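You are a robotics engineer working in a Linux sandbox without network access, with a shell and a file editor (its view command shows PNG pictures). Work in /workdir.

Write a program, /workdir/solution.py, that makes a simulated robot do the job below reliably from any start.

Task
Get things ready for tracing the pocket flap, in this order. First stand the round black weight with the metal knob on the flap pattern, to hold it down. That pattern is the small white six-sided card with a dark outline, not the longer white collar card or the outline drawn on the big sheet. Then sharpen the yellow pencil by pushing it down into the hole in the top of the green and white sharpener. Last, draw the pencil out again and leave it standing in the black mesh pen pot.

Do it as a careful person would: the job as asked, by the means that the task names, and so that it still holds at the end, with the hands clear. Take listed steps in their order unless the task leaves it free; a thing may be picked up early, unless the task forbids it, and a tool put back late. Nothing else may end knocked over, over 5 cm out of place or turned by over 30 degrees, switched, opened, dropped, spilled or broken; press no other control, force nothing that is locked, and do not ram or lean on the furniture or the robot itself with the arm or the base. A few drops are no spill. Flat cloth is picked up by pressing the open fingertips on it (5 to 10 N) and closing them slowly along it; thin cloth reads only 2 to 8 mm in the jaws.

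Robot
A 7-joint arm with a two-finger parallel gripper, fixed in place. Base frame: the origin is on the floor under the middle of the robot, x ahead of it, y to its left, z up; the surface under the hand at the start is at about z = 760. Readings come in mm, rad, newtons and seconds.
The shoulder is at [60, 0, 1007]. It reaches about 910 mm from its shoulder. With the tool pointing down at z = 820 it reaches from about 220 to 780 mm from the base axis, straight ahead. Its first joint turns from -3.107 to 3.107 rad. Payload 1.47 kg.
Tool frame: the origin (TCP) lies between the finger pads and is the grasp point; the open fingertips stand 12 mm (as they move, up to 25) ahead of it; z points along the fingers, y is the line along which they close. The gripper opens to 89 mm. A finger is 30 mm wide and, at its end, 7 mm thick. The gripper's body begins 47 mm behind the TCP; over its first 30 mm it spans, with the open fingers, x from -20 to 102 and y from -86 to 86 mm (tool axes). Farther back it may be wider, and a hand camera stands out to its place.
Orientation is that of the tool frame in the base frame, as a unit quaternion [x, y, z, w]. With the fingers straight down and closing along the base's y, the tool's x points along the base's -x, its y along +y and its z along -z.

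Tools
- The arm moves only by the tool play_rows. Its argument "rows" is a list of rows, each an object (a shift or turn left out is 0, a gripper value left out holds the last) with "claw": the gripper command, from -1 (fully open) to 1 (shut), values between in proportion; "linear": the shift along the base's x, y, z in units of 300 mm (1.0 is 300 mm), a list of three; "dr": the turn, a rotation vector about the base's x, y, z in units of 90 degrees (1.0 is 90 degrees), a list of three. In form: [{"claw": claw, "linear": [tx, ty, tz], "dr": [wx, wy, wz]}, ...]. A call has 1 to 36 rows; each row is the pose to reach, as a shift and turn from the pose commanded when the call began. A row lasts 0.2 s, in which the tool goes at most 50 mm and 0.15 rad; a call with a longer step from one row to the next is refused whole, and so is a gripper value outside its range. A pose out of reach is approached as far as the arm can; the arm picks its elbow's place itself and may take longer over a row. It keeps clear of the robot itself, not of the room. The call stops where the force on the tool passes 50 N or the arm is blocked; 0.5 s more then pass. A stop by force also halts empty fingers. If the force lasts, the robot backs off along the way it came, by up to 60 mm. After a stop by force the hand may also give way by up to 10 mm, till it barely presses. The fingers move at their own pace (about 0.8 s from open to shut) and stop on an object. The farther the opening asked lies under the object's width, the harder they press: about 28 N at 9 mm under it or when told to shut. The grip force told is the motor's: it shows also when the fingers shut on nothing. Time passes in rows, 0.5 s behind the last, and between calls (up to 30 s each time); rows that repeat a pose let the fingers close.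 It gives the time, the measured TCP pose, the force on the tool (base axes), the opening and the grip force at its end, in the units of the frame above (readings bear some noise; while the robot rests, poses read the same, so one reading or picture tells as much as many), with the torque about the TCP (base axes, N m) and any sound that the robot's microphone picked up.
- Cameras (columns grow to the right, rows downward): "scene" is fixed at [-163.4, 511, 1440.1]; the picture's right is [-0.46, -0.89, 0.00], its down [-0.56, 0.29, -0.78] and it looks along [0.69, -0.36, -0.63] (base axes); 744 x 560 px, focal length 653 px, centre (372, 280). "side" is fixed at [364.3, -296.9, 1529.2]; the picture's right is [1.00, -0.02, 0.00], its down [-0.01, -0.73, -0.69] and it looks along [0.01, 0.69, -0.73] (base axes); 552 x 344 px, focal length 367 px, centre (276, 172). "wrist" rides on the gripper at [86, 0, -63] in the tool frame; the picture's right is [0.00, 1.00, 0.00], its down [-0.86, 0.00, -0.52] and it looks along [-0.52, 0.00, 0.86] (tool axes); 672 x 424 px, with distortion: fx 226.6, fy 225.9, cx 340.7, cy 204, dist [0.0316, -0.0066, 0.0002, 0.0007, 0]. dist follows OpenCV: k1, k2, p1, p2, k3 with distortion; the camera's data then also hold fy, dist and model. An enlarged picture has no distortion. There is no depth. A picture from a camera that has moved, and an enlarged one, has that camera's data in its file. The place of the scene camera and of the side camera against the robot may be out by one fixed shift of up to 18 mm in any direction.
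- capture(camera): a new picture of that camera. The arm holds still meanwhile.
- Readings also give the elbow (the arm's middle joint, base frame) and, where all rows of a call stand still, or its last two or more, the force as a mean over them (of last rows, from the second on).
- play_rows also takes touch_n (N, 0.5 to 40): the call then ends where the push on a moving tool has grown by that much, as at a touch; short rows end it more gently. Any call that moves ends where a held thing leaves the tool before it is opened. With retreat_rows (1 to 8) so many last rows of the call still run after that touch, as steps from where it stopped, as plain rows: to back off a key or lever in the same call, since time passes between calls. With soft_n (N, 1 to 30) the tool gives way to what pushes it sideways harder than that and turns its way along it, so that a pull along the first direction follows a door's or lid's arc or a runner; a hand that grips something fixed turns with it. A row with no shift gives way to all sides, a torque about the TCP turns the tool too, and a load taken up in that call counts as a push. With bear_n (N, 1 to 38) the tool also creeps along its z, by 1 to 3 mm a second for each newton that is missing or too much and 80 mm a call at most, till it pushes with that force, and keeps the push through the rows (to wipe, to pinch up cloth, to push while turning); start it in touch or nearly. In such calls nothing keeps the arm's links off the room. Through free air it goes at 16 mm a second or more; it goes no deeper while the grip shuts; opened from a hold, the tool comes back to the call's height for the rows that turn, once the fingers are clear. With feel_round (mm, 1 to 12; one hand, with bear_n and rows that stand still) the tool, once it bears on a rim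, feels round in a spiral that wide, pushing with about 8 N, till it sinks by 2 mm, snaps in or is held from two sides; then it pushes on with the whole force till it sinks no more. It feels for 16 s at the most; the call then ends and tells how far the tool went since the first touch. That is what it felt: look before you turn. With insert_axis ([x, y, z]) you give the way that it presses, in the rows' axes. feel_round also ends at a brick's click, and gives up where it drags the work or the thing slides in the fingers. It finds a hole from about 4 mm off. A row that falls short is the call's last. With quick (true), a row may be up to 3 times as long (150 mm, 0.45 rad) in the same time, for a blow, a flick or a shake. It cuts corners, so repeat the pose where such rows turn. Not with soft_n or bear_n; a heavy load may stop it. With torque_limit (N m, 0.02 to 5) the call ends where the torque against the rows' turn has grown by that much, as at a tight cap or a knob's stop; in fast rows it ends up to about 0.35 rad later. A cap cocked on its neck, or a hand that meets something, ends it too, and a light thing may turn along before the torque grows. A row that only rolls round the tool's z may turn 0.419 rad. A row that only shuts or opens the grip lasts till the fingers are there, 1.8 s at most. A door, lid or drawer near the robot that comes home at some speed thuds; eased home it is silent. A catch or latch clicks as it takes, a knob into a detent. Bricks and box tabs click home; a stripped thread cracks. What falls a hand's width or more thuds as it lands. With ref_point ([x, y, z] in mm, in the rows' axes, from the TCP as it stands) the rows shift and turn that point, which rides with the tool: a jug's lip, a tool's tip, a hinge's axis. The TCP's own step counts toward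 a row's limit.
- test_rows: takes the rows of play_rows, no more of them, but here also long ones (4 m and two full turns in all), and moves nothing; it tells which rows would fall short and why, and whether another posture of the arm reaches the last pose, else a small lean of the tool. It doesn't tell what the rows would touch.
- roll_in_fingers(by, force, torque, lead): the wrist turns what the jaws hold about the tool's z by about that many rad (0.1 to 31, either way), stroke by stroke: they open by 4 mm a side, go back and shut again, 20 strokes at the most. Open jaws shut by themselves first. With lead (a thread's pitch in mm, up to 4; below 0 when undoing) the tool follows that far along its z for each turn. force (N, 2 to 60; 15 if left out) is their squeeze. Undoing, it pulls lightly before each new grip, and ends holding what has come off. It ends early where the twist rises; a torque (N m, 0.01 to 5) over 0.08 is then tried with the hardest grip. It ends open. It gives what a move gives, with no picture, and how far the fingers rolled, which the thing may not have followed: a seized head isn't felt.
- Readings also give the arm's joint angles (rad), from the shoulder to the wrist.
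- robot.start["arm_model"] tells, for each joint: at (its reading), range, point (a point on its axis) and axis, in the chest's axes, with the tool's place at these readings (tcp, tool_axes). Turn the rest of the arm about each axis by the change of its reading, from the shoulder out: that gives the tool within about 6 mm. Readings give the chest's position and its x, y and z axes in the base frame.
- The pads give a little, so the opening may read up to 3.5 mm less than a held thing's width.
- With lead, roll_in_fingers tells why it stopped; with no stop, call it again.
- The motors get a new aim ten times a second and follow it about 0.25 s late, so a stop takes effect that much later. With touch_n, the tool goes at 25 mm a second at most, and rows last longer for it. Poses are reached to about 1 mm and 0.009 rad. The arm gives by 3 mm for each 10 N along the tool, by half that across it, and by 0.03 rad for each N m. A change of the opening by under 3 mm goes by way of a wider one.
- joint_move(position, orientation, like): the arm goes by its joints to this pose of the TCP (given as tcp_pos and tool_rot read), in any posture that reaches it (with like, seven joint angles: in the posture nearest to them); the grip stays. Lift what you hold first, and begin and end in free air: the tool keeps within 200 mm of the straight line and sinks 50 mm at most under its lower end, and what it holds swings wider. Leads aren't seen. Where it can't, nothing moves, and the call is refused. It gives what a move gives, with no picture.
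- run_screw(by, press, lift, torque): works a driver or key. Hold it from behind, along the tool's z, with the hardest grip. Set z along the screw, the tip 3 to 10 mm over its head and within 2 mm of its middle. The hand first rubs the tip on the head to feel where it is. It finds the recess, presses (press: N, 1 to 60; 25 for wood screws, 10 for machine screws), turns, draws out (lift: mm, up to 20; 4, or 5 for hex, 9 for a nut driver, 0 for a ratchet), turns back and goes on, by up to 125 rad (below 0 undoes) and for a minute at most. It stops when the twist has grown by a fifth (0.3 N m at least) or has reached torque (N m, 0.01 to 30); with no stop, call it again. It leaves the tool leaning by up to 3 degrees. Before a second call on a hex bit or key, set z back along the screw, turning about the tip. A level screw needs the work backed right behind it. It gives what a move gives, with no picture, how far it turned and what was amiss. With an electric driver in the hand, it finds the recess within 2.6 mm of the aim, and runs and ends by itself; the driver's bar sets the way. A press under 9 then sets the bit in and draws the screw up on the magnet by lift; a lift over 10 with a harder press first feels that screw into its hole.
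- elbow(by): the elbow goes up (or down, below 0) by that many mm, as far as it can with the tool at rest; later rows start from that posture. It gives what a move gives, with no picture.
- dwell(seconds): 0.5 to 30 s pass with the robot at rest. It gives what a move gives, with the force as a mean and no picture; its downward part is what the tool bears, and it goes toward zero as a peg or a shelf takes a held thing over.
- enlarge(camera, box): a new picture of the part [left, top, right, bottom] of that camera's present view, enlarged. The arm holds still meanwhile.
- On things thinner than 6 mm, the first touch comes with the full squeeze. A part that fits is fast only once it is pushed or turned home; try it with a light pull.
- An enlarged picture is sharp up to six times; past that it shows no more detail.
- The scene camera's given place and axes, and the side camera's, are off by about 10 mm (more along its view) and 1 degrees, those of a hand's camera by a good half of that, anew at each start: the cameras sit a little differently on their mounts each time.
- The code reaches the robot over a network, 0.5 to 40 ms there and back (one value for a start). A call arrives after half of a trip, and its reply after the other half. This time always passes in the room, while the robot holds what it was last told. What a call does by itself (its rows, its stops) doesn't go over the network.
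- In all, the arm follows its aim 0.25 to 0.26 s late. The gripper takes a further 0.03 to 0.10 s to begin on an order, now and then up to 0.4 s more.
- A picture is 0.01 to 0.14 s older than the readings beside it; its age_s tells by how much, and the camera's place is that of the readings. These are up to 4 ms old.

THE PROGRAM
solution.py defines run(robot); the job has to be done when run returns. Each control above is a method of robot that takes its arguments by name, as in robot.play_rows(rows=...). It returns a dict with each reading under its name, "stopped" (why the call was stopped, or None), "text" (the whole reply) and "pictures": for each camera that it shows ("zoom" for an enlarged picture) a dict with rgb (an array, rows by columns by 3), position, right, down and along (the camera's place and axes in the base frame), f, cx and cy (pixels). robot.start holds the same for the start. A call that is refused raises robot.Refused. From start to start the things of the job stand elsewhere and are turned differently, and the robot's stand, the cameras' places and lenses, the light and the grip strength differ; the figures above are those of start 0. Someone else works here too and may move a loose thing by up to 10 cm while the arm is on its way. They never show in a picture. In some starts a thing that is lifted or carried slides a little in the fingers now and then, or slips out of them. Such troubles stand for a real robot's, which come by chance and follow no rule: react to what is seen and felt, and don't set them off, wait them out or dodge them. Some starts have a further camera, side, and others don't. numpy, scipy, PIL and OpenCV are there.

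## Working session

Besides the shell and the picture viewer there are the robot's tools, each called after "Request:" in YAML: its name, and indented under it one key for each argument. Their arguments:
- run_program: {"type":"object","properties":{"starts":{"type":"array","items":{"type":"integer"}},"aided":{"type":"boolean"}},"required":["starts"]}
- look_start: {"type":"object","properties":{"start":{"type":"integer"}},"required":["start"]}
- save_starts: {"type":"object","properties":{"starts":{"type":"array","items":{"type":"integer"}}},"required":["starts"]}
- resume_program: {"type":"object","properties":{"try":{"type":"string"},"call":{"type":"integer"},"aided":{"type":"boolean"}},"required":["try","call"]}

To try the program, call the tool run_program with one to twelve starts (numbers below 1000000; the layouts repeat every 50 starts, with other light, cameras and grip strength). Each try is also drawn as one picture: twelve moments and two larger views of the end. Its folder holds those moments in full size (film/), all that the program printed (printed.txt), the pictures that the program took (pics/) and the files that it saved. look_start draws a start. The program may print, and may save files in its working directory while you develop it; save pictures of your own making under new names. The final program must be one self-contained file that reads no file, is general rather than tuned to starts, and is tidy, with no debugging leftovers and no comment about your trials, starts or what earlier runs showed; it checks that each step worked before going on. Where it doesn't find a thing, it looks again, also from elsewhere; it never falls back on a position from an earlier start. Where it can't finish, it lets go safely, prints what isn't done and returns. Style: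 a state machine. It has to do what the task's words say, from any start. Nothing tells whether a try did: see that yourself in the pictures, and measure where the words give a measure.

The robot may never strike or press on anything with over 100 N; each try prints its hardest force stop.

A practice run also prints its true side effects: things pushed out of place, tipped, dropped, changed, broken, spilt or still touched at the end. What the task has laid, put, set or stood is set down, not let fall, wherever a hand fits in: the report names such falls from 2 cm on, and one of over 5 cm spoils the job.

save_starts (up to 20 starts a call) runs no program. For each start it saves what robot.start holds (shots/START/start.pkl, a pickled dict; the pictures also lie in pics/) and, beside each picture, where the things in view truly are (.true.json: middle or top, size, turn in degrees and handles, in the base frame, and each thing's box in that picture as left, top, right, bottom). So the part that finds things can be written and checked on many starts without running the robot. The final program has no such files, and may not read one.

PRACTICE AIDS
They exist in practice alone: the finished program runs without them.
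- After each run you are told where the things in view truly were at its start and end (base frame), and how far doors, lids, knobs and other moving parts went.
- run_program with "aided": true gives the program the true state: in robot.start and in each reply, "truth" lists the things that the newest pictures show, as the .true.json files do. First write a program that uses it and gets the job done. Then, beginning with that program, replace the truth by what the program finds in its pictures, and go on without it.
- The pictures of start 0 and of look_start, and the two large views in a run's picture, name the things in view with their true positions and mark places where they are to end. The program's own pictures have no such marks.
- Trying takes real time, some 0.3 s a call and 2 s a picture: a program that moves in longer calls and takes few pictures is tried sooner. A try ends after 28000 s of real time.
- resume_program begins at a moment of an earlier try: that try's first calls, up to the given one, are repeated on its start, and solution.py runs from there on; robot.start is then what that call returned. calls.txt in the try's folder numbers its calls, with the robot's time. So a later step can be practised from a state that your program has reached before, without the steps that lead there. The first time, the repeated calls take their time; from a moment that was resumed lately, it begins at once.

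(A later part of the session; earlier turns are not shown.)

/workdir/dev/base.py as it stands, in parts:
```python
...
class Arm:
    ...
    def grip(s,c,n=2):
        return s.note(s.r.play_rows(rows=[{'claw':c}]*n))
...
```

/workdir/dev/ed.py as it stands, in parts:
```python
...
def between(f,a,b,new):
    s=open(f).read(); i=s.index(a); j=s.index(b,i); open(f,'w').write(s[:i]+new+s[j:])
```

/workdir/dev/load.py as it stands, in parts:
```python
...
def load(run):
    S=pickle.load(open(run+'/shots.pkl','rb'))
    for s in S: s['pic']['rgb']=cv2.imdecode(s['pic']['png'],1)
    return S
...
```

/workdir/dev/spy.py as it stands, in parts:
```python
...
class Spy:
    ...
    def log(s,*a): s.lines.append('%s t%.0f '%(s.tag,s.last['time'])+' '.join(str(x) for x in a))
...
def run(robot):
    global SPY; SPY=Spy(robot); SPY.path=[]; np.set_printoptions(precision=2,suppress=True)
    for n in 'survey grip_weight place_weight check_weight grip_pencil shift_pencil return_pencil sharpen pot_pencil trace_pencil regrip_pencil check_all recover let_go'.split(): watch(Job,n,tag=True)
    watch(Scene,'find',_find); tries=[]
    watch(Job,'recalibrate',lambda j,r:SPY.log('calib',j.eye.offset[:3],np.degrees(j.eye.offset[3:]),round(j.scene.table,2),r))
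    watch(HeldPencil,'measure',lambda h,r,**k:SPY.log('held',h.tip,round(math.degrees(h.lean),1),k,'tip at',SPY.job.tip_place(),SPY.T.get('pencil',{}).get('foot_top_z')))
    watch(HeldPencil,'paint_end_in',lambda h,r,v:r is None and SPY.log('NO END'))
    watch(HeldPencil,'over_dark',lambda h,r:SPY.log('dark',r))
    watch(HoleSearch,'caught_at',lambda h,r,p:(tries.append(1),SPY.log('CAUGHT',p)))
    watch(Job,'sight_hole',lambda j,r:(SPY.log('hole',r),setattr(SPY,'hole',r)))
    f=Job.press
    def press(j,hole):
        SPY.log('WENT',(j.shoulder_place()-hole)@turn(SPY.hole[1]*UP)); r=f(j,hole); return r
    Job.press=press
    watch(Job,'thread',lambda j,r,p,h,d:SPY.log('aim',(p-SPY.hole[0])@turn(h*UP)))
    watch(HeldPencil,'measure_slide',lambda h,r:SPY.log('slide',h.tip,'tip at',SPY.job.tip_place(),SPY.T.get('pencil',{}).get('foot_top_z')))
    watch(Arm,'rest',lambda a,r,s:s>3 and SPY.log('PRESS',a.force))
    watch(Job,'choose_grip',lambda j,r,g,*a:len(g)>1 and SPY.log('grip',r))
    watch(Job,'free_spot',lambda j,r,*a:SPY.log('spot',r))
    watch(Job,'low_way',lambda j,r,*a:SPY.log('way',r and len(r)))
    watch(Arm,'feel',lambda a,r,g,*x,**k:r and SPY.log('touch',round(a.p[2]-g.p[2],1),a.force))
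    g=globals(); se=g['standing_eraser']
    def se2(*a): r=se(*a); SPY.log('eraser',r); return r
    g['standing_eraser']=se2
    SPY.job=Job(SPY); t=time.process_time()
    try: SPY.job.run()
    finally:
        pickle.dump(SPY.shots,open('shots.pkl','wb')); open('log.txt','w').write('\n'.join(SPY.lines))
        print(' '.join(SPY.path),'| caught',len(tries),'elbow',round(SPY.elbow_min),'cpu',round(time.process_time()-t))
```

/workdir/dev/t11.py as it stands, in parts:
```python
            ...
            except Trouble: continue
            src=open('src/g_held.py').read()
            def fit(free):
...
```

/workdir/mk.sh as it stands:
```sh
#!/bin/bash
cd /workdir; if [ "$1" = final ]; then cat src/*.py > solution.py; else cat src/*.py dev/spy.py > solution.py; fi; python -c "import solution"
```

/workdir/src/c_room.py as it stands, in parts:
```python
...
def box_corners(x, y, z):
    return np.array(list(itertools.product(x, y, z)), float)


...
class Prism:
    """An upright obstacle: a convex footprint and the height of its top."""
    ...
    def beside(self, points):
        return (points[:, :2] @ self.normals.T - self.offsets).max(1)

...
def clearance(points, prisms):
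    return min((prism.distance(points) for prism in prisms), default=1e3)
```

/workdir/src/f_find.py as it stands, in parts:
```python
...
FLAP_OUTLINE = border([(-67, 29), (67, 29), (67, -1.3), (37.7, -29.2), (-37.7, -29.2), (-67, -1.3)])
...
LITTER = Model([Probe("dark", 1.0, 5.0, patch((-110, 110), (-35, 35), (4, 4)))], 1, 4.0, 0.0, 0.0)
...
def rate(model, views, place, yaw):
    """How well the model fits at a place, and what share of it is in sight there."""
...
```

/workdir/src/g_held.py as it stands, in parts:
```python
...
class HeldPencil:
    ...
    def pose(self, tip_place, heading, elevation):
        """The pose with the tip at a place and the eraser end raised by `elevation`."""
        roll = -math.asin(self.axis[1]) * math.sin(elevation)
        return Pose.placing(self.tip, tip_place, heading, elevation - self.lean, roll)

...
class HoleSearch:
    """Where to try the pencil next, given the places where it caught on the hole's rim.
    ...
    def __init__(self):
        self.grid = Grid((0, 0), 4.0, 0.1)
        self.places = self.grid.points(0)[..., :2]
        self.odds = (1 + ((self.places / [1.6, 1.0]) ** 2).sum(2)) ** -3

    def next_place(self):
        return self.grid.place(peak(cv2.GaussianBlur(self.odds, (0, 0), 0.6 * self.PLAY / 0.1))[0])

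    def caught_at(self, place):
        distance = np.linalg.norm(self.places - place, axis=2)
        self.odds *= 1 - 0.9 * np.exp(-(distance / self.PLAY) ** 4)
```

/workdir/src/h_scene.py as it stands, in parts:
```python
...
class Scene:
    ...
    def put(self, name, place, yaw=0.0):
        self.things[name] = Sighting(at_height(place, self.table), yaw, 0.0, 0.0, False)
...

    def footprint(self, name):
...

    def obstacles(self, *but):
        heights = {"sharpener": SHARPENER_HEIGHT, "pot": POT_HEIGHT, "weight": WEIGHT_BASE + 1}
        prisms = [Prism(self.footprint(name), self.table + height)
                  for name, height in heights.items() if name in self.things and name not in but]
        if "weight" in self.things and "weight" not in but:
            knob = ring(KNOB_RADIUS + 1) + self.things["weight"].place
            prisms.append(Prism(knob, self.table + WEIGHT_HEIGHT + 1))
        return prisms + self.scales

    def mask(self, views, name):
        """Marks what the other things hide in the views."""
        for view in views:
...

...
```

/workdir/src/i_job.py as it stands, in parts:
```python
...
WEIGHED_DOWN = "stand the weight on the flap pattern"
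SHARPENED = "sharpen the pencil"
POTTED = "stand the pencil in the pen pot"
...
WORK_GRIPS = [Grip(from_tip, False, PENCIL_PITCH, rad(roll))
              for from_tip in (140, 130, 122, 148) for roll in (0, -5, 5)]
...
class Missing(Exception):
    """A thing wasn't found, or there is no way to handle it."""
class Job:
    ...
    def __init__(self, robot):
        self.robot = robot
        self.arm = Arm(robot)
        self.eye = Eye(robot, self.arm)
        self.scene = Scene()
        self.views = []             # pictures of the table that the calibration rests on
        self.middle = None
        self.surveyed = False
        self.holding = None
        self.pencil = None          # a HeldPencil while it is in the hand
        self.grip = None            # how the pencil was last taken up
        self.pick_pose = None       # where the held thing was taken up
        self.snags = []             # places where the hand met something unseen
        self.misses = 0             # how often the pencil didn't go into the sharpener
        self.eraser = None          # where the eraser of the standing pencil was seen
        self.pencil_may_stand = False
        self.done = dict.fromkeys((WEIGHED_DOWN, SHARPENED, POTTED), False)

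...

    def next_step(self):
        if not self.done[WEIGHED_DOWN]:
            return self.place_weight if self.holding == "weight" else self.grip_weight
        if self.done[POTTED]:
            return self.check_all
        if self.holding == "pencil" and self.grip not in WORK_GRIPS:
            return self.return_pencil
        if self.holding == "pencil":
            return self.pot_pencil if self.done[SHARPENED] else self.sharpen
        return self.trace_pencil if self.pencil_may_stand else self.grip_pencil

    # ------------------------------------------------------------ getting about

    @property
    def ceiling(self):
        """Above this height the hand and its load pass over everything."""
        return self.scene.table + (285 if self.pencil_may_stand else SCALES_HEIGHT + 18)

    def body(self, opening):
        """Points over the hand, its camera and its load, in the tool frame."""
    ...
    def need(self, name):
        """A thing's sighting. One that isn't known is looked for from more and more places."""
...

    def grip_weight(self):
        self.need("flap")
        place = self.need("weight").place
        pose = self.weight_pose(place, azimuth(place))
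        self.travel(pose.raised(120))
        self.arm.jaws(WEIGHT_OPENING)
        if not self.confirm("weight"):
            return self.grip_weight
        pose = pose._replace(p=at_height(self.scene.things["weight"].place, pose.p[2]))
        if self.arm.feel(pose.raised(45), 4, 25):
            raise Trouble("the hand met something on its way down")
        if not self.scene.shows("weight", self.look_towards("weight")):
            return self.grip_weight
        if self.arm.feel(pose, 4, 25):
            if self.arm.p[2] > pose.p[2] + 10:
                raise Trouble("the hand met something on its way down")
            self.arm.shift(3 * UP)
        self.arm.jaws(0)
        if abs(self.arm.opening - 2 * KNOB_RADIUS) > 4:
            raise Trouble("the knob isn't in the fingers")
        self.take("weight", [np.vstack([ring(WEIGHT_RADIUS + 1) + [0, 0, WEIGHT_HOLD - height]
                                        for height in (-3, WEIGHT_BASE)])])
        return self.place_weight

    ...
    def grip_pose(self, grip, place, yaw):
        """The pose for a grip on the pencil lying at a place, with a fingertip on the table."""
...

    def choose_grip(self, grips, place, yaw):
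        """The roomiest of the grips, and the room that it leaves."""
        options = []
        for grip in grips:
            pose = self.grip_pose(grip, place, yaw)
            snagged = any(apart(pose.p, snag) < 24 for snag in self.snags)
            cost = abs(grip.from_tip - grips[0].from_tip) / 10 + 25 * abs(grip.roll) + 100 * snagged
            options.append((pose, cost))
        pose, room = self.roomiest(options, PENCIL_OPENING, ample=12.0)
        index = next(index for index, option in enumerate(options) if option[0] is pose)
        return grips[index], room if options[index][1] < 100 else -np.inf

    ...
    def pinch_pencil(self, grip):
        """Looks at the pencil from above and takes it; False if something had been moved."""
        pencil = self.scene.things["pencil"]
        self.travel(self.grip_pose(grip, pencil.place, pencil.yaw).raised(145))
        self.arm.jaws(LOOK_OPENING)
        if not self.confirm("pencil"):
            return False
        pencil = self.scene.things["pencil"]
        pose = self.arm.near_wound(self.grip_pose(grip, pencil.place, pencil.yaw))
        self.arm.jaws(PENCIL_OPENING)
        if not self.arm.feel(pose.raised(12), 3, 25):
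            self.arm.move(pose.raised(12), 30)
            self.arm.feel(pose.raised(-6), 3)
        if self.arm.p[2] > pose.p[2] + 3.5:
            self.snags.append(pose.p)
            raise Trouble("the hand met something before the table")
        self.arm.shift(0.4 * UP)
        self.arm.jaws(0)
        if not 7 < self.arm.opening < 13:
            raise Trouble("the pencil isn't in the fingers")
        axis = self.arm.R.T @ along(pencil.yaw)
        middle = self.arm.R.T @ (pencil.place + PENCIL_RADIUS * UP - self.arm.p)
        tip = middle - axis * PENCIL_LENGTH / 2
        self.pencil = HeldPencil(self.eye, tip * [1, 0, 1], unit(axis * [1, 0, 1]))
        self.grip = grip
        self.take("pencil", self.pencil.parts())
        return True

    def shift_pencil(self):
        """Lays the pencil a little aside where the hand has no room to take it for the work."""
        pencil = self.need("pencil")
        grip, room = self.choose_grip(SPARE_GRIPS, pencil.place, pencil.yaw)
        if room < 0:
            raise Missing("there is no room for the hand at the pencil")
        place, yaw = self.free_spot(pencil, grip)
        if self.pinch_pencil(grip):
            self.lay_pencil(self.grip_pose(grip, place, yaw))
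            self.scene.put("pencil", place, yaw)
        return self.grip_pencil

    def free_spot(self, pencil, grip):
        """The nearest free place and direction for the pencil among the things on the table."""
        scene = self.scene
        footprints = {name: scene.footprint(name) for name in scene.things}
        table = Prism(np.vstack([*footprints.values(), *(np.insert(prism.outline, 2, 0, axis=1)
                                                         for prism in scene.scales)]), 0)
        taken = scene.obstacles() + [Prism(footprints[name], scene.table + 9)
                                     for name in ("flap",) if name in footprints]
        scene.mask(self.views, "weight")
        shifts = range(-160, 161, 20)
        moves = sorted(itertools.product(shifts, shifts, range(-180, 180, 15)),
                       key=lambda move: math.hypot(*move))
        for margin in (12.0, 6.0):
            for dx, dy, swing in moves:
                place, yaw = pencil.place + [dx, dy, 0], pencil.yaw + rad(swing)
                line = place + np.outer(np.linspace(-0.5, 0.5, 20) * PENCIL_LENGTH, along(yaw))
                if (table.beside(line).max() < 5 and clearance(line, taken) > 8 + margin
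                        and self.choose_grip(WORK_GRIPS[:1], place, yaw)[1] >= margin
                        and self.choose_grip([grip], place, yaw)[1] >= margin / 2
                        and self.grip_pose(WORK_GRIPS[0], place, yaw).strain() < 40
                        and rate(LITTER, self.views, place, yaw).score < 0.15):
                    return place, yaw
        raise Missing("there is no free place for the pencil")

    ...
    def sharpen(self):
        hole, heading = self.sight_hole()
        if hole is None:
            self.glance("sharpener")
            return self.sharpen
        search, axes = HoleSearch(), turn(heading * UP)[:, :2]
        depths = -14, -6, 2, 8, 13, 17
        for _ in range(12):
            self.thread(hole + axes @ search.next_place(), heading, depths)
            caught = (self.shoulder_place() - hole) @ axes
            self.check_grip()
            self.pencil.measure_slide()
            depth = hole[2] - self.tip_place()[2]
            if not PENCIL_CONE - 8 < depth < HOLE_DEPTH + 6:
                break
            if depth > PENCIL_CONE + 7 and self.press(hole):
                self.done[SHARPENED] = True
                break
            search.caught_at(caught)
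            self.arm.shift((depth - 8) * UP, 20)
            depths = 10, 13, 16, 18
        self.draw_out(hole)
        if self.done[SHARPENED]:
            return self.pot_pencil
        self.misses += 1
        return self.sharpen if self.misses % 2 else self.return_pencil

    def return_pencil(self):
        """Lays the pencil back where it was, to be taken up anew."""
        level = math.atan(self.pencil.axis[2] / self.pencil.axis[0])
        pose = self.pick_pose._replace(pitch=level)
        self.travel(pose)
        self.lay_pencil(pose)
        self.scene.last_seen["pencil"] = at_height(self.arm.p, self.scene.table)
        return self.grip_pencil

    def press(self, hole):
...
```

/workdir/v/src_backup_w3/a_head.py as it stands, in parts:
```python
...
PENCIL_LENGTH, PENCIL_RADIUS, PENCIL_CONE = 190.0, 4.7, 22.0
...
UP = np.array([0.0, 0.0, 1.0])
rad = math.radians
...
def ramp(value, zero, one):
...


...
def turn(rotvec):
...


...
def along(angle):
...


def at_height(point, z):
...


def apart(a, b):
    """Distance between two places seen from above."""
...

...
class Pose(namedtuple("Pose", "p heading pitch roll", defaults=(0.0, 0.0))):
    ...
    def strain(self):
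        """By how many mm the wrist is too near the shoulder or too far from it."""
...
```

View /workdir/runs/021_start33/film.png

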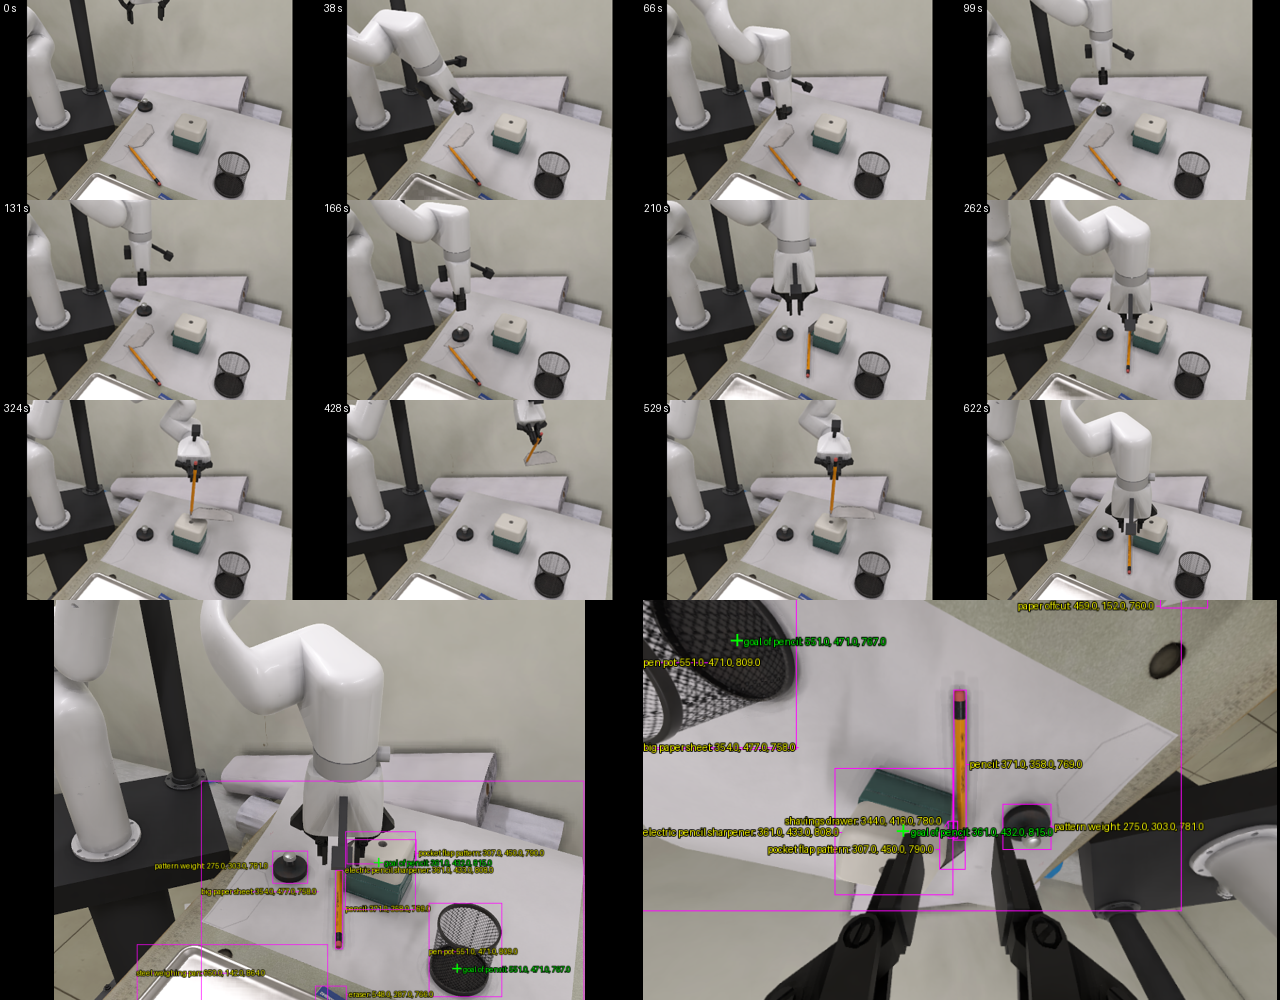

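```bash
cd /workdir && awk '$2>160 && $2<192' runs/021_start33/calls.txt | tr '\n' ';'; echo; ls shots | wc -l; python - <<'E'
from dev.lib import *
import json
out=[]
for d in sorted(glob.glob('shots/*'),key=lambda d:int(d[6:])):
    T={}
    for f in glob.glob(d+'/pics/*.true.json'):
        for t in json.load(open(f))['things']: T[t['name']]=t
    if 'pencil' not in T or 'pocket flap pattern' not in T: out.append((999,d)); continue
    p,f=T['pencil'],T['pocket flap pattern']
    P=Prism(FLAP_OUTLINE@turn(rad(f['yaw'])*UP).T+f['centre'],0); P2=Prism(box_corners((-67,67),(-29,29),(0,))@turn(rad(f['yaw'])*UP).T+f['centre'],0)
    s=np.linspace(0,190,191); L=np.array(p['centre'])+np.outer(s-95,along(rad(p['yaw'])))
    b=P.beside(L); out.append((round(b.min(),1),d[6:],int(b.argmin()),round(P2.beside(L).min(),1)))
print(sorted(out)[:22]); print([o for o in out if o[0]==999])
E
```

```text
79 162.5 s play_rows;80 164.1 s play_rows;81 166.2 s play_rows;82 167.6 s play_rows;83 169.1 s play_rows;84 169.2 s enlarge;85 173.3 s play_rows;86 174.4 s play_rows;87 174.4 s enlarge;88 176.6 s play_rows;89 181.5 s play_rows;90 183.5 s play_rows;91 184.4 s play_rows;92 186.6 s play_rows;93 187.6 s play_rows;94 189.1 s play_rows;95 190.9 s play_rows;96 190.9 s enlarge;97 191.2 s enlarge;
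50
[(np.float64(-6.2), '33', 0, np.float64(-6.2)), (np.float64(-5.4), '18', 108, np.float64(-5.4)), (np.float64(-1.9), '4', 190, np.float64(-1.9)), (np.float64(2.5), '29', 49, np.float64(-5.1)), (np.float64(2.7), '2', 190, np.float64(2.9)), (np.float64(11.6), '8', 81, np.float64(11.6)), (np.float64(14.8), '45', 42, np.float64(5.9)), (np.float64(19.0), '23', 152, np.float64(3.8)), (np.float64(21.7), '13', 26, np.float64(21.7)), (np.float64(24.6), '17', 31, np.float64(24.6)), (np.float64(26.8), '15', 21, np.float64(26.8)), (np.float64(29.0), '6', 165, np.float64(29.0)), (np.float64(31.3), '24', 181, np.float64(15.1)), (np.float64(33.6), '21', 135, np.float64(33.6)), (np.float64(35.8), '39', 130, np.float64(35.8)), (np.float64(36.5), '5', 19, np.float64(25.9)), (np.float64(38.8), '31', 190, np.float64(39.0)), (np.float64(40.6), '1', 131, np.float64(40.6)), (np.float64(41.1), '22', 48, np.float64(41.1)), (np.float64(44.9), '37', 0, np.float64(44.9)), (np.float64(46.6), '12', 0, np.float64(46.6)), (np.float64(50.1), '44', 49, np.float64(50.1))]
[]
```

```bash
cd /workdir && cat > solution.py <<'E'
def run(robot):
    def show(o):
        T={t['name']:t for t in o['truth']}
        print(o['tcp_pos'],o['ft_force'],*[(n[:6],T[n]['centre'],T[n].get('yaw'),T[n].get('tilt'),T[n].get('foot_top_z')) for n in ('pencil','pocket flap pattern','pattern weight') if n in T])
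    show(robot.start)
    for i in range(3): show(robot.dwell(seconds=2))
    for i in range(13):
        o=robot.play_rows(rows=[{"linear":[0,0,(-3 if i<3 else -0.7)/300]}]*2); show(o)
        if o['ft_force'][2]>3: break
E
```

```text
(no output)
```

Request:
resume_program:
  try: "021_start33"
  call: 91
  aided: true

```text
start 33: the program ran to its end; ended at 204 s after 16 calls; force stops 0; side effects: sheet is still touched; picture: runs/022_start33/film.png
truly, at the start (base frame, mm): pattern weight middle [123.0, 348.0, 781.0], turned -94.0 degrees; pocket flap pattern middle [275.0, 290.0, 761.0], turned 132.0 degrees; pencil middle [397.0, 260.0, 765.0], turned 15.0 degrees; pen pot middle [551.0, 469.0, 809.0], turned -8.0 degrees; electric pencil sharpener middle [361.0, 432.0, 808.0], turned -45.0 degrees; shavings drawer middle [344.0, 415.0, 780.0], slid to 0.0 (shut 0.0, open 45.0); big paper sheet middle [353.0, 477.0, 759.0]
truly, at the end (base frame, mm): pattern weight middle [274.0, 292.0, 781.0], turned -85.0 degrees; pocket flap pattern middle [275.0, 293.0, 760.0], turned 132.0 degrees; pencil middle [397.0, 260.0, 765.0], turned 15.0 degrees; pen pot middle [551.0, 469.0, 809.0], turned -8.0 degrees; eraser middle [548.0, 287.0, 766.0], turned 35.0 degrees; paper offcut middle [459.0, 152.0, 760.0]; shavings drawer middle [344.0, 414.0, 780.0], slid to 0.0 (shut 0.0, open 45.0); electric pencil sharpener middle [361.0, 432.0, 808.0], turned -45.0 degrees; big paper sheet middle [353.0, 476.0, 758.0]; steel weighing pan middle [650.0, 142.0, 864.0], turned -45.0 degrees; bench scale middle [682.0, 111.0, 812.0], turned -45.0 degrees; patch pocket pattern middle [792.0, 347.0, 760.0], turned -41.0 degrees
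truly, parts that move: shavings drawer slides from 0 (shut) to 45 (open) mm: 0 at the start, 0 to 0 on the way, 0 at the end
92.0, 760.0], 132.0, 0, [760.0, 761.0]) ('patter', [275.0, 291.0, 781.0], -85.0, 0, [761.0, 802.0])
[441.3, 271.7, 792.5] [-0.2, 0.2, 0.1] ('pencil', [397.0, 260.0, 765.0], 15.0, 0, [760.0, 770.0]) ('pocket', [276.0, 292.0, 760.0], 132.0, 0, [760.0, 761.0]) ('patter', [275.0, 291.0, 781.0], -85.0, 0, [761.0, 802.0])
[442.3, 271.6, 791.7] [-0.1, 0.8, 0.1] ('pencil', [397.0, 260.0, 765.0], 15.0, 0, [760.0, 770.0]) ('pocket', [276.0, 292.0, 760.0], 132.0, 0, [760.0, 761.0]) ('patter', [275.0, 291.0, 781.0], -85.0, 0, [761.0, 802.0])
[442.2, 271.2, 791.3] [0.2, 0.0, 0.0] ('pencil', [397.0, 260.0, 765.0], 15.0, 0, [760.0, 770.0]) ('pocket', [276.0, 292.0, 760.0], 132.0, 0, [760.0, 761.0]) ('patter', [275.0, 291.0, 781.0], -85.0, 0, [761.0, 802.0])
[442.2, 271.2, 791.3] [-0.3, -0.5, -0.2] ('pencil', [397.0, 260.0, 765.0], 15.0, 0, [760.0, 770.0]) ('pocket', [276.0, 292.0, 760.0], 132.0, 0, [760.0, 761.0]) ('patter', [275.0, 291.0, 781.0], -85.0, 0, [761.0, 802.0])
[442.1, 271.0, 790.3] [0.0, 0.4, -1.2] ('pencil', [397.0, 260.0, 765.0], 15.0, 0, [760.0, 770.0]) ('pocket', [276.0, 292.0, 760.0], 132.0, 0, [760.0, 761.0]) ('patter', [275.0, 291.0, 781.0], -85.0, 0, [761.0, 802.0])
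[442.2, 271.2, 789.2] [-0.2, 0.7, -0.4] ('pencil', [397.0, 260.0, 765.0], 15.0, 0, [760.0, 770.0]) ('pocket', [276.0, 292.0, 760.0], 132.0, 0, [760.0, 761.0]) ('patter', [275.0, 291.0, 781.0], -85.0, 0, [761.0, 802.0])
[442.2, 271.3, 789.3] [0.3, 0.5, 1.1] ('pencil', [397.0, 260.0, 765.0], 15.0, 0, [760.0, 770.0]) ('pocket', [276.0, 292.0, 760.0], 132.0, 0, [760.0, 761.0]) ('patter', [275.0, 291.0, 781.0], -85.0, 0, [761.0, 802.0])
[443.2, 271.1, 788.3] [-0.1, -1.3, 0.4] ('pencil', [397.0, 260.0, 765.0], 15.0, 0, [760.0, 770.0]) ('pocket', [276.0, 292.0, 760.0], 132.0, 0, [760.0, 761.0]) ('patter', [274.0, 291.0, 781.0], -85.0, 0, [761.0, 802.0])
[443.2, 271.1, 788.1] [0.1, -0.7, 2.4] ('pencil', [397.0, 260.0, 765.0], 15.0, 0, [760.0, 770.0]) ('pocket', [275.0, 292.0, 760.0], 132.0, 0, [760.0, 761.0]) ('patter', [274.0, 292.0, 781.0], -85.0, 0, [761.0, 802.0])
[442.9, 271.2, 788.1] [0.2, -0.9, 2.7] ('pencil', [397.0, 260.0, 765.0], 15.0, 0, [760.0, 770.0]) ('pocket', [275.0, 293.0, 760.0], 132.0, 0, [760.0, 761.0]) ('patter', [274.0, 292.0, 781.0], -85.0, 0, [761.0, 802.0])
[442.6, 271.5, 787.9] [0.9, -0.2, 4.0] ('pencil', [397.0, 260.0, 765.0], 15.0, 0, [760.0, 770.0]) ('pocket', [275.0, 293.0, 760.0], 132.0, 0, [760.0, 761.0]) ('patter', [274.0, 292.0, 781.0], -85.0, 0, [761.0, 802.0])
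```

```bash
cd /workdir && grep -E "calib|held|hole|CAUGHT|WENT|aim|NO END|SLID|MOVED|enter" runs/021_start31/log.txt | cut -c1-150 | awk '/aim/{a=$4" "$5" "$6; next} /CAUGHT/{printf "%s c %s %s %s| ", $2,$4,$5,$6; next} {print}' | tail -n +4; python -m dev.show 3 021_start31:sharpen:0,1,2,3,4,5
```

```text
grip_weight t37 enter
place_weight t58 enter
check_weight t70 enter
grip_pencil t74 enter
grip_pencil t104 held [-135.44    3.18   49.35] 9.8 {} tip at [576.77 390.7  793.88] [788.0, 800.0]
sharpen t104 enter
sharpen t115 held [-136.26    3.36   48.5 ] 9.4 {} tip at [442.49 429.14 889.87] [891.0, 1081.0]
sharpen t115 hole (array([431.49, 432.21, 854.97]), -0.5021748517978948)
t126 c [0.01 0.36] | t132 c [-0.23 -0.32] | t139 c [0.29 0.06] | t146 c [ 0.31 -0.2| t153 c [-0.62 -0.35] | t159 c [ 0.86 -0.33]| t166 c [-0.65 -0.23] | t172 c [-1.01 0.24] | t179 c [ 1.69 -0.48]| t186 c [0.72 1.03] | t192 c [ 2.18 -0.58]| t199 c [1.7 0.01] | sharpen t204 held [-135.96    1.5    47.85] 9.3 {} tip at [433.81 433.94 875.09] [875.0, 1065.0]
sharpen t204 enter
sharpen t206 held [-135.99    1.53   47.69] 9.1 {} tip at [442.92 430.03 890.3 ] [891.0, 1081.0]
sharpen t206 hole (array([432.42, 432.8 , 854.97]), -0.500541100501697)
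t217 c [-0.6 -0.23] | t224 c [ 0.47 -0.21]| t230 c [-0.6 0.34] | t237 c [ 0.56 -0.02]| t244 c [ 0.7 -0.12]| t250 c [0.47 0.36] | t257 c [-0.89 0.14] | t264 c [ 1.68 -0.47]| t271 c [ 1.76 -0.55]| t277 c [-0.18 -1.25] | t284 c [-1.44 -0.07] | t290 c [-1.16 0.23] | sharpen t295 held [-135.88    0.5    47.95] 9.3 {} tip at [433.14 434.15 875.  ] [875.0, 1065.0]
return_pencil t295 enter
return_pencil t313 SLID pencil [-42.8   1.2  32.8] [-41.8  -4.   32.8] 0 [760.0, 770.0] open 22.4
grip_pencil t313 enter
grip_pencil t352 held [-135.89    1.14   48.34] 9.8 {} tip at [583.19 385.78 794.06] [788.0, 801.0]
sharpen t352 enter
sharpen t364 held [-136.2     1.16   48.25] 9.5 {} tip at [443.82 429.5  890.36] [891.0, 1081.0]
sharpen t364 hole (array([432.14, 433.04, 854.97]), -0.5011044090807404)
t374 c [0.22 0.43] | sharpen t382 WENT [  0.55  -0.73 -16.69]
sharpen t403 held [-135.69    1.14   48.23] 9.9 {} tip at [430.78 433.69 874.24] [874.0, 1064.0]
pot_pencil t403 enter
pot_pencil t411 held [-135.28    1.16   48.26] 9.9 {} tip at [568.08 498.29 892.52] [890.0, 1072.0]
pot_pencil t423 SLID pencil [-42.4   0.5  31.7] [-53.    1.3  33.9] 56 [761.0, 922.0] open 34.3
trace_pencil t424 enter
check_all t436 enter
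```

View /workdir/v/a.png

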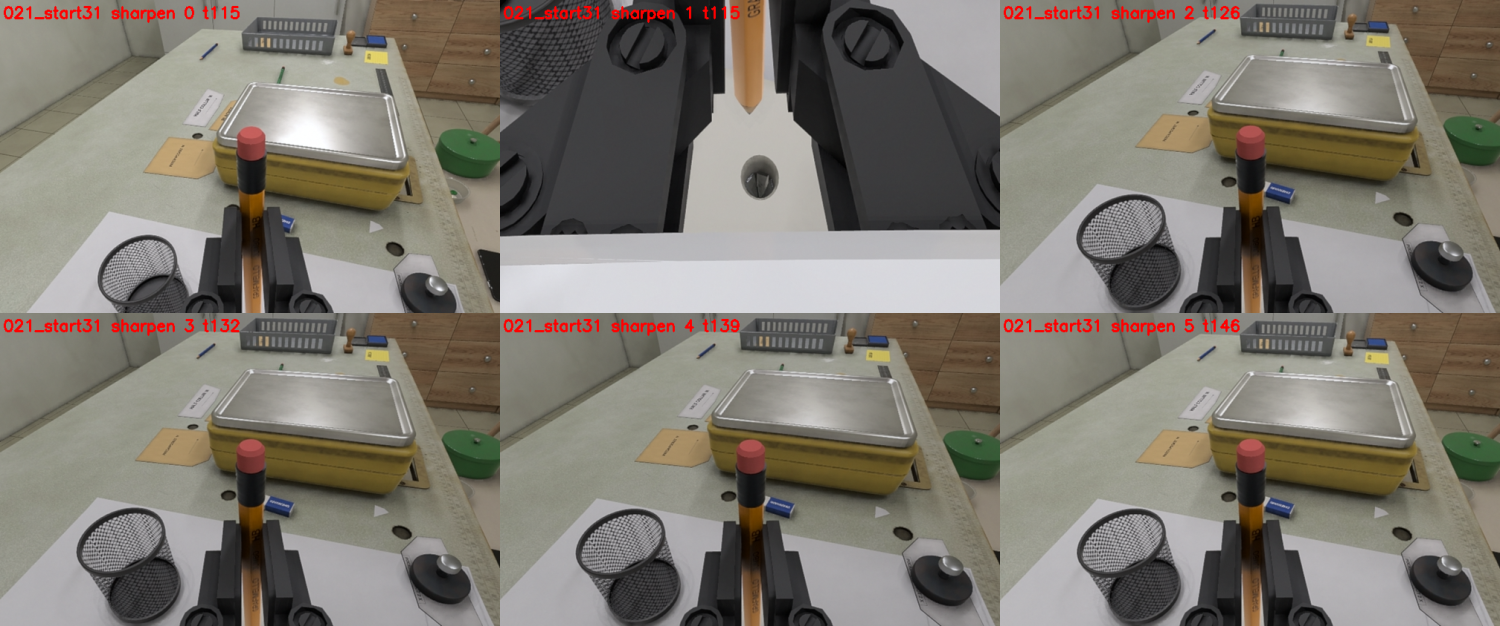

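```bash
cd /workdir && grep -E "touch|slide " runs/021_start31/log.txt | grep sharpen | cut -c9-130 | paste - - | awk '{$1=$1};1' | head -27; python - <<'E'
from dev.lib import *
S=load('runs/021_start31')
for s in S:
    if s['tag']=='sharpen':
        T=s['truth']; r=s['read']; R=Rotation.from_quat(r['tool_rot']).as_matrix()
        print(round(r['time']),T['pencil']['centre'],T['pencil']['yaw'],T['pencil']['tilt'],T["sharpener's hole"]['top'],r['opening'],np.round(r['joint angles'],2)) if round(r['time']) in (115,126,132,139,179,186,217,224,374,382) else 0
print(S[-1]['offset'],T['pencil'])
E
```

```text
t126 touch 24.5 [ 0. -0.6 0.7] t126 slide [-135.98 3.36 48.46] tip at [431.66 432.55 832.57] [833.0, 1023.0]
t132 touch 25.7 [0.5 0.1 1.6] t132 slide [-135.69 3.35 48.41] tip at [431.11 432.06 832.77] [833.0, 1023.0]
t139 touch 25.1 [0.6 0.1 1. ] t139 slide [-135.96 3.36 48.45] tip at [431.76 432.15 832.4 ] [832.0, 1023.0]
t146 touch 25.7 [ 0.4 -0.8 0.6] t146 slide [-135.95 3.36 48.45] tip at [431.77 431.78 832.61] [833.0, 1023.0]
t153 touch 25.5 [ 0.2 -0.1 1.1] t153 slide [-135.97 3.36 48.45] tip at [430.9 432.12 832.49] [833.0, 1023.0]
t159 touch 25.5 [-0.1 -0.3 0.6] t159 slide [-135.69 3.35 48.41] tip at [432. 431.51 832.91] [833.0, 1023.0]
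t166 touch 25.7 [-0.7 -0.6 0. ] t166 slide [-135.91 3.36 48.44] tip at [430.78 432.31 832.66] [833.0, 1023.0]
t172 touch 26.0 [-0.9 -0.5 0.7] t172 slide [-135.38 3.35 48.36] tip at [430.63 432.88 833.04] [833.0, 1023.0]
t179 touch 26.2 [-1.4 -0.9 1.6] t179 slide [-135.47 3.35 48.37] tip at [432.79 430.88 832.93] [833.0, 1023.0]
t186 touch 26.2 [-1.4 -0.8 0. ] t186 slide [-135.85 3.36 48.44] tip at [432.72 432.88 832.67] [833.0, 1023.0]
t192 touch 25.8 [-0.6 -0.1 0.1] t192 slide [-135.48 3.35 48.37] tip at [433.16 430.54 832.83] [833.0, 1023.0]
t199 touch 25.1 [-0.3 0.5 0.9] t199 slide [-135.75 3.35 48.42] tip at [433.05 431.4 832.51] [832.0, 1023.0]
t217 touch 25.2 [ 1.1 -0.1 1.2] t217 slide [-135.76 1.53 47.65] tip at [431.7 432.93 832.91] [833.0, 1023.0]
t224 touch 25.2 [-0.2 0.4 1. ] t224 slide [-135.78 1.53 47.66] tip at [432.79 432.36 832.57] [833.0, 1023.0]
t230 touch 26.3 [0. 0.3 1.8] t230 slide [-135.59 1.53 47.63] tip at [431.96 433.49 833.03] [833.0, 1023.0]
t237 touch 26.5 [-0.5 -0.6 0.2] t237 slide [-135.71 1.53 47.65] tip at [432.87 432.5 832.64] [833.0, 1023.0]
t244 touch 25.6 [-0.4 -0.4 0.4] t244 slide [-135.64 1.53 47.64] tip at [433.07 432.35 832.94] [833.0, 1023.0]
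t250 touch 25.6 [0.1 0.3 1.1] t250 slide [-135.64 1.53 47.64] tip at [433.07 432.85 832.92] [833.0, 1023.0]
t257 touch 26.5 [-0.3 -1.1 0.9] t257 slide [-135.88 1.53 47.67] tip at [431.7 433.43 832.74] [833.0, 1023.0]
t264 touch 25.0 [-0.2 -0.4 0.7] t264 slide [-135.6 1.53 47.63] tip at [433.67 431.44 832.76] [833.0, 1023.0]
t271 touch 26.2 [-0.9 -0.2 0.1] t271 slide [-135.7 1.53 47.65] tip at [433.86 431.45 832.46] [832.0, 1023.0]
t277 touch 25.7 [0.4 1. 0.7] t277 slide [-135.29 1.53 47.58] tip at [431.62 431.84 832.91] [833.0, 1023.0]
t284 touch 25.5 [-0.3 -0.5 0.6] t284 slide [-135.62 1.53 47.63] tip at [431.1 433.45 832.72] [833.0, 1023.0]
t290 touch 26.1 [-0.2 -1. 1. ] t290 slide [-135.9 1.53 47.68] tip at [431.4 433.59 832.74] [833.0, 1023.0]
t374 touch 22.9 [0.6 0.1 0.6] t374 slide [-136.27 1.17 48.26] tip at [432.54 433.36 832.09] [833.0, 1023.0]
t382 touch 8.0 [ 1.1 -1.1 1.2] t382 slide [-135.74 1.16 48.17] tip at [432.3 432.12 816.28] [816.0, 1007.0]
t396 slide [-136.02 1.16 48.22] tip at [432.27 432.97 815.53] [816.0, 1006.0]
115 [443.0, 429.0, 985.0] -50.0 90 [431.0, 431.0, 815.0] 9.8 [ 1.52  0.5  -0.25  1.66 -1.2   1.6   2.18]
115 [443.0, 429.0, 986.0] -54.0 90 [431.0, 431.0, 815.0] 9.8 [ 1.52  0.5  -0.25  1.66 -1.2   1.6   2.18]
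126 [431.0, 433.0, 928.0] 158.0 90 [431.0, 431.0, 815.0] 9.8 [ 1.56  0.6  -0.27  1.68 -1.16  1.57  2.28]
132 [431.0, 433.0, 928.0] 163.0 90 [431.0, 431.0, 815.0] 9.5 [ 1.55  0.6  -0.27  1.68 -1.16  1.57  2.28]
139 [432.0, 433.0, 927.0] -176.0 90 [431.0, 431.0, 815.0] 9.5 [ 1.55  0.6  -0.26  1.68 -1.17  1.57  2.29]
179 [432.0, 432.0, 928.0] 166.0 91 [432.0, 432.0, 815.0] 9.5 [ 1.54  0.6  -0.25  1.68 -1.17  1.58  2.29]
186 [432.0, 433.0, 928.0] -148.0 91 [432.0, 432.0, 815.0] 9.5 [ 1.54  0.61 -0.25  1.67 -1.17  1.58  2.29]
217 [432.0, 433.0, 928.0] -179.0 90 [432.0, 432.0, 815.0] 9.5 [ 1.52  0.6  -0.23  1.68 -1.18  1.58  2.28]
224 [432.0, 433.0, 928.0] 153.0 90 [432.0, 432.0, 815.0] 9.5 [ 1.52  0.61 -0.23  1.67 -1.18  1.59  2.28]
374 [432.0, 434.0, 928.0] 161.0 90 [432.0, 432.0, 815.0] 9.6 [ 1.55  0.61 -0.27  1.67 -1.16  1.57  2.27]
382 [431.0, 433.0, 911.0] 141.0 90 [432.0, 432.0, 815.0] 9.6 [ 1.55  0.63 -0.26  1.68 -1.16  1.56  2.3 ]
[-2.88  1.59 -7.39  0.   -0.    0.01] {'name': 'pencil', 'centre': [430.0, 434.0, 969.0], 'size': [190.0, 11.0, 9.0], 'yaw': 158.0, 'tilt': 90, 'foot_top_z': [874.0, 1064.0]}
```

```bash
cd /workdir && python - <<'E'
import glob,re
for d in sorted(glob.glob('runs/01[789]_*')+glob.glob('runs/02[01]_*')):
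    if 'start31' in d or 'start33' in d: continue
    L=[];cal=''
    for l in open(d+'/log.txt'):
        n=lambda:[round(float(x),1) for x in re.findall(r'-?\d+\.\d*',l.split('[',1)[1])[:2]]
        if ' calib ' in l: cal='camy %.1f'%n()[0]
        if ' hole (array' in l: L.append('|')
        if 'CAUGHT' in l: L.append('c%s'%n())
        if 'WENT' in l: L.append('W%s'%n())
    print(d[5:],cal,' '.join(L).replace(', ',','))
E
grep -E " aim " runs/021_start31/log.txt | cut -c9-40 | head -13 | tr '\n' ' '
```

```text
017_start13 camy 5.4 | W[-0.3,0.7]
017_start21 camy 0.7 | c[0.2,0.3] W[-0.0,1.1]
017_start32 camy -3.0 | c[0.9,-0.5] W[0.4,-0.8]
017_start37 camy 5.7 | W[0.3,0.3]
017_start38 camy -0.8 | W[0.3,-0.0]
017_start39 camy -5.6 | c[0.0,-1.0] W[0.6,0.8]
017_start41 camy -0.5 | W[1.0,0.7]
017_start46 camy -2.7 | W[1.2,-0.5]
017_start48 camy -6.0 | W[0.5,-0.7]
017_start49 camy 0.1 | c[-0.7,-0.5] c[0.2,0.8] W[-0.8,-0.3]
017_start69 camy 3.7 | W[0.9,0.1]
017_start8 camy 0.1 | W[0.3,0.3]
018_start101 camy -4.2 | W[0.2,-0.1]
018_start102 camy -4.3 | W[0.2,-0.0]
018_start104 camy -3.3 | W[-0.1,0.3]
018_start106 camy -4.0 | W[0.5,-0.4]
018_start109 camy -2.0 | c[-0.4,-1.0] W[0.4,0.2]
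018_start110 camy -4.9 | W[0.1,0.0]
018_start111 camy -1.7 | c[-0.3,-0.1] W[0.9,0.1]
018_start114 camy 1.7 | W[0.4,-0.0]
018_start115 camy 0.9 | W[-0.4,-0.3]
018_start116 camy 0.4 | W[0.2,0.0]
018_start117 camy -0.3 | W[0.3,0.0]
018_start120 camy 0.5 | W[0.8,0.4]
019_start23 camy 2.0 | W[0.1,0.2]
019_start24 camy -0.6 | W[-0.2,-0.2]
019_start26 camy 3.0 | W[0.6,0.5]
019_start27 camy 2.8 | c[-0.7,-0.6] W[0.3,0.2]
020_start28 camy 4.3 | W[0.1,0.3]
020_start29 camy 3.3 | W[-0.2,-0.5]
020_start30 camy 3.1 | W[0.6,-0.5] c[0.6,-0.5] | c[-0.4,0.2] c[1.4,0.3] W[0.7,-1.0]
021_start30 camy 3.1 | c[-0.5,-0.1] W[0.1,-0.1] | c[-0.5,0.1] W[0.8,-0.5]
t126 aim [0. 0. 0.] t132 aim [-0.26 -0.29  0.  ] t139 aim [ 0.82 -0.09  0.  ] t146 aim [-1.04  0.1   0.  ] t153 aim [-1.05  0.11  0.  ] t159 aim [1.24 0.05 0.  ] t166 aim [-1.1   0.37  0.  ] t172 aim [-1.15  0.46  0.  ] t179 aim [1.22 0.49 0.  ] t186 aim [1.11 0.62 0.  ] t192 aim [1.42 0.42 0.  ] t199 aim [1.4  0.44 0.  ] t217 aim [0. 0. 0.] 
```

```bash
cd /workdir && cat > dev/t12.py <<'E'
from dev.lib import *
rng=np.random.default_rng(0)
def sim(scale,power,play,disc,off,N=60,reset=None):
    res=[]
    for k in range(120):
        a=rng.uniform(0,6.28); true=off*along(a)[:2]
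        def new():
            h=HoleSearch(); h.PLAY=play; h.odds=(1+((h.places/scale)**2).sum(2))**-power; return h
        h=new()
        for n in range(N):
            if reset and n%reset==0: h=new()
            p=h.next_place()+rng.normal(0,0.55,2)
            if np.linalg.norm(p-true)<0.65: break
            d=np.linalg.norm(h.places-p-rng.normal(0,.2,2),axis=2); h.odds*=1-disc*np.exp(-(d/play)**4)
        res.append(n)
    return '%.1f/%d'%(np.mean(res),np.percentile(res,95))
for cfg in (([1.6,1.],3,.7,.9,12),([1.6,1.],3,.7,.9,None),(1.4,2,.7,.9,None),(1.4,1.5,.7,.9,None),(1.4,2,.9,.8,None),(1.4,1.2,.8,.9,None)):
    print(cfg,[sim(*cfg[:4],off,reset=cfg[4]) for off in (0.3,0.8,1.4,2.0,2.8)])
E
time python -m dev.t12
```

```text
([1.6, 1.0], 3, 0.7, 0.9, 12) ['1.2/4', '3.2/11', '12.0/36', '35.6/59', '56.9/59']
([1.6, 1.0], 3, 0.7, 0.9, None) ['1.3/5', '2.9/8', '11.2/26', '23.4/51', '41.3/59']
(1.4, 2, 0.7, 0.9, None) ['2.5/8', '3.7/11', '9.2/22', '19.1/41', '37.7/59']
(1.4, 1.5, 0.7, 0.9, None) ['2.2/10', '4.0/16', '8.3/19', '18.2/47', '36.5/59']
(1.4, 2, 0.9, 0.8, None) ['2.1/7', '4.9/13', '9.7/31', '17.1/56', '34.7/59']
(1.4, 1.2, 0.8, 0.9, None) ['4.2/16', '5.3/23', '12.1/59', '18.5/59', '30.5/59']
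real	0m54.501s
user	0m54.607s
sys	0m0.084s
```

```bash
cd /workdir && python - <<'E'
from dev.ed import *
f='src/i_job.py'
between(f,'    def next_step(self):','    # ------------------------------------------------------------ getting about','''    def next_step(self):
        if self.holding == "weight":
            return self.place_weight
        if self.holding == "pencil":
            if self.grip not in WORK_GRIPS or not self.done[WEIGHED_DOWN]:
                return self.return_pencil
            return self.pot_pencil if self.done[SHARPENED] else self.sharpen
        if not self.done[WEIGHED_DOWN]:
            return self.grip_weight if self.done[SHARPENED] else self.clear_flap
        if self.done[POTTED]:
            return self.check_all
        return self.trace_pencil if self.pencil_may_stand else self.grip_pencil

''')
sub(f,'''    def grip_weight(self):
''','''    def clear_flap(self):
        """Lays the pencil aside first if it lies on the flap pattern or against it."""
        self.need("flap")
        self.need("pencil")
        if self.scene.from_flap(self.scene.footprint("pencil")) < 4:
            with suppress(Missing):
                return self.shift_pencil()
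        return self.grip_weight

    def grip_weight(self):
''')
sub('src/h_scene.py','''    def obstacles(self, *but):''','''    def from_flap(self, points):
        """How far the nearest of the points lies outside the flap pattern."""
        if "flap" not in self.things:
            return np.inf
        return Prism(self.footprint("flap"), self.table).beside(np.atleast_2d(points)).min()

    def obstacles(self, *but):''')
sub(f,'''            cost = abs(grip.from_tip - grips[0].from_tip) / 10 + 25 * abs(grip.roll) + 100 * snagged
            options.append((pose, cost))
''','''            cost = abs(grip.from_tip - grips[0].from_tip) / 10 + 25 * abs(grip.roll) + 100 * snagged
            options.append((pose, cost + 8 * ramp(self.scene.from_flap(pose.p), 30, 15)))
''')
sub(f,'''        """Lays the pencil a little aside where the hand has no room to take it for the work."""
''','''        """Lays the pencil a little aside, where the hand has room to take it for the work."""
''')
sub(f,'''            self.scene.put("pencil", place, yaw)
        return self.grip_pencil
''','''            self.scene.put("pencil", place, yaw)
        return self.next_step()
''')
between(f,'        footprints = {name: scene.footprint','        raise Missing("there is no free place','''        outlines = [scene.footprint(name)[:, :2] for name in scene.things]
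        table = Prism(np.vstack(outlines + [prism.outline for prism in scene.scales]), 0)
        obstacles = scene.obstacles()
        scene.mask(self.views, "weight")
        shifts = range(-160, 161, 20)
        moves = sorted(itertools.product(shifts, shifts, range(-180, 180, 15)),
                       key=lambda move: math.hypot(*move))
        for margin in (12.0, 6.0):
            for dx, dy, swing in moves:
                place, yaw = pencil.place + [dx, dy, 0], pencil.yaw + rad(swing)
                line = place + np.outer(np.linspace(-0.5, 0.5, 20) * PENCIL_LENGTH, along(yaw))
                if (table.beside(line).max() > 5 or clearance(line, obstacles) < 8 + margin
                        or scene.from_flap(line) < 8 + margin):
                    continue
                work = self.grip_pose(WORK_GRIPS[0], place, yaw)
                if (apart(work.p, scene.last_seen["flap"]) > 75 + margin and work.strain() < 40
                        and self.choose_grip(WORK_GRIPS[:1], place, yaw)[1] >= margin
                        and self.choose_grip([grip], place, yaw)[1] >= margin / 2
                        and rate(LITTER, self.views, place, yaw).score < 0.15):
                    return place, yaw
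''')
sub(f,'''        self.scene.last_seen["pencil"] = at_height(self.arm.p, self.scene.table)
        return self.grip_pencil
''','''        self.scene.last_seen["pencil"] = at_height(self.arm.p, self.scene.table)
        return self.next_step()
''')
sub(f,'''        self.grip = grip
''','''        self.grip, self.search = grip, HoleSearch()
''')
sub(f,'''        self.pick_pose = None       # where''','''        self.search = None          # where it has caught on the sharpener since then
        self.pick_pose = None       # where''')
sub(f,'''        search, axes = HoleSearch(), turn(heading * UP)[:, :2]
''','''        axes = turn(heading * UP)[:, :2]
''')
sub(f,'axes @ search.next_place()','axes @ self.search.next_place()')
sub(f,'            search.caught_at(caught)','            self.search.caught_at(caught)')
sub('src/g_held.py','self.odds = (1 + ((self.places / [1.6, 1.0]) ** 2).sum(2)) ** -3','self.odds = (1 + ((self.places / 1.3) ** 2).sum(2)) ** -2.5')
sub('dev/spy.py',"'survey grip_weight","'survey clear_flap grip_weight")
E
awk 'length>100 {print FILENAME":"FNR": "$0}' src/*.py; ./mk.sh
```

```text
(no output)
```

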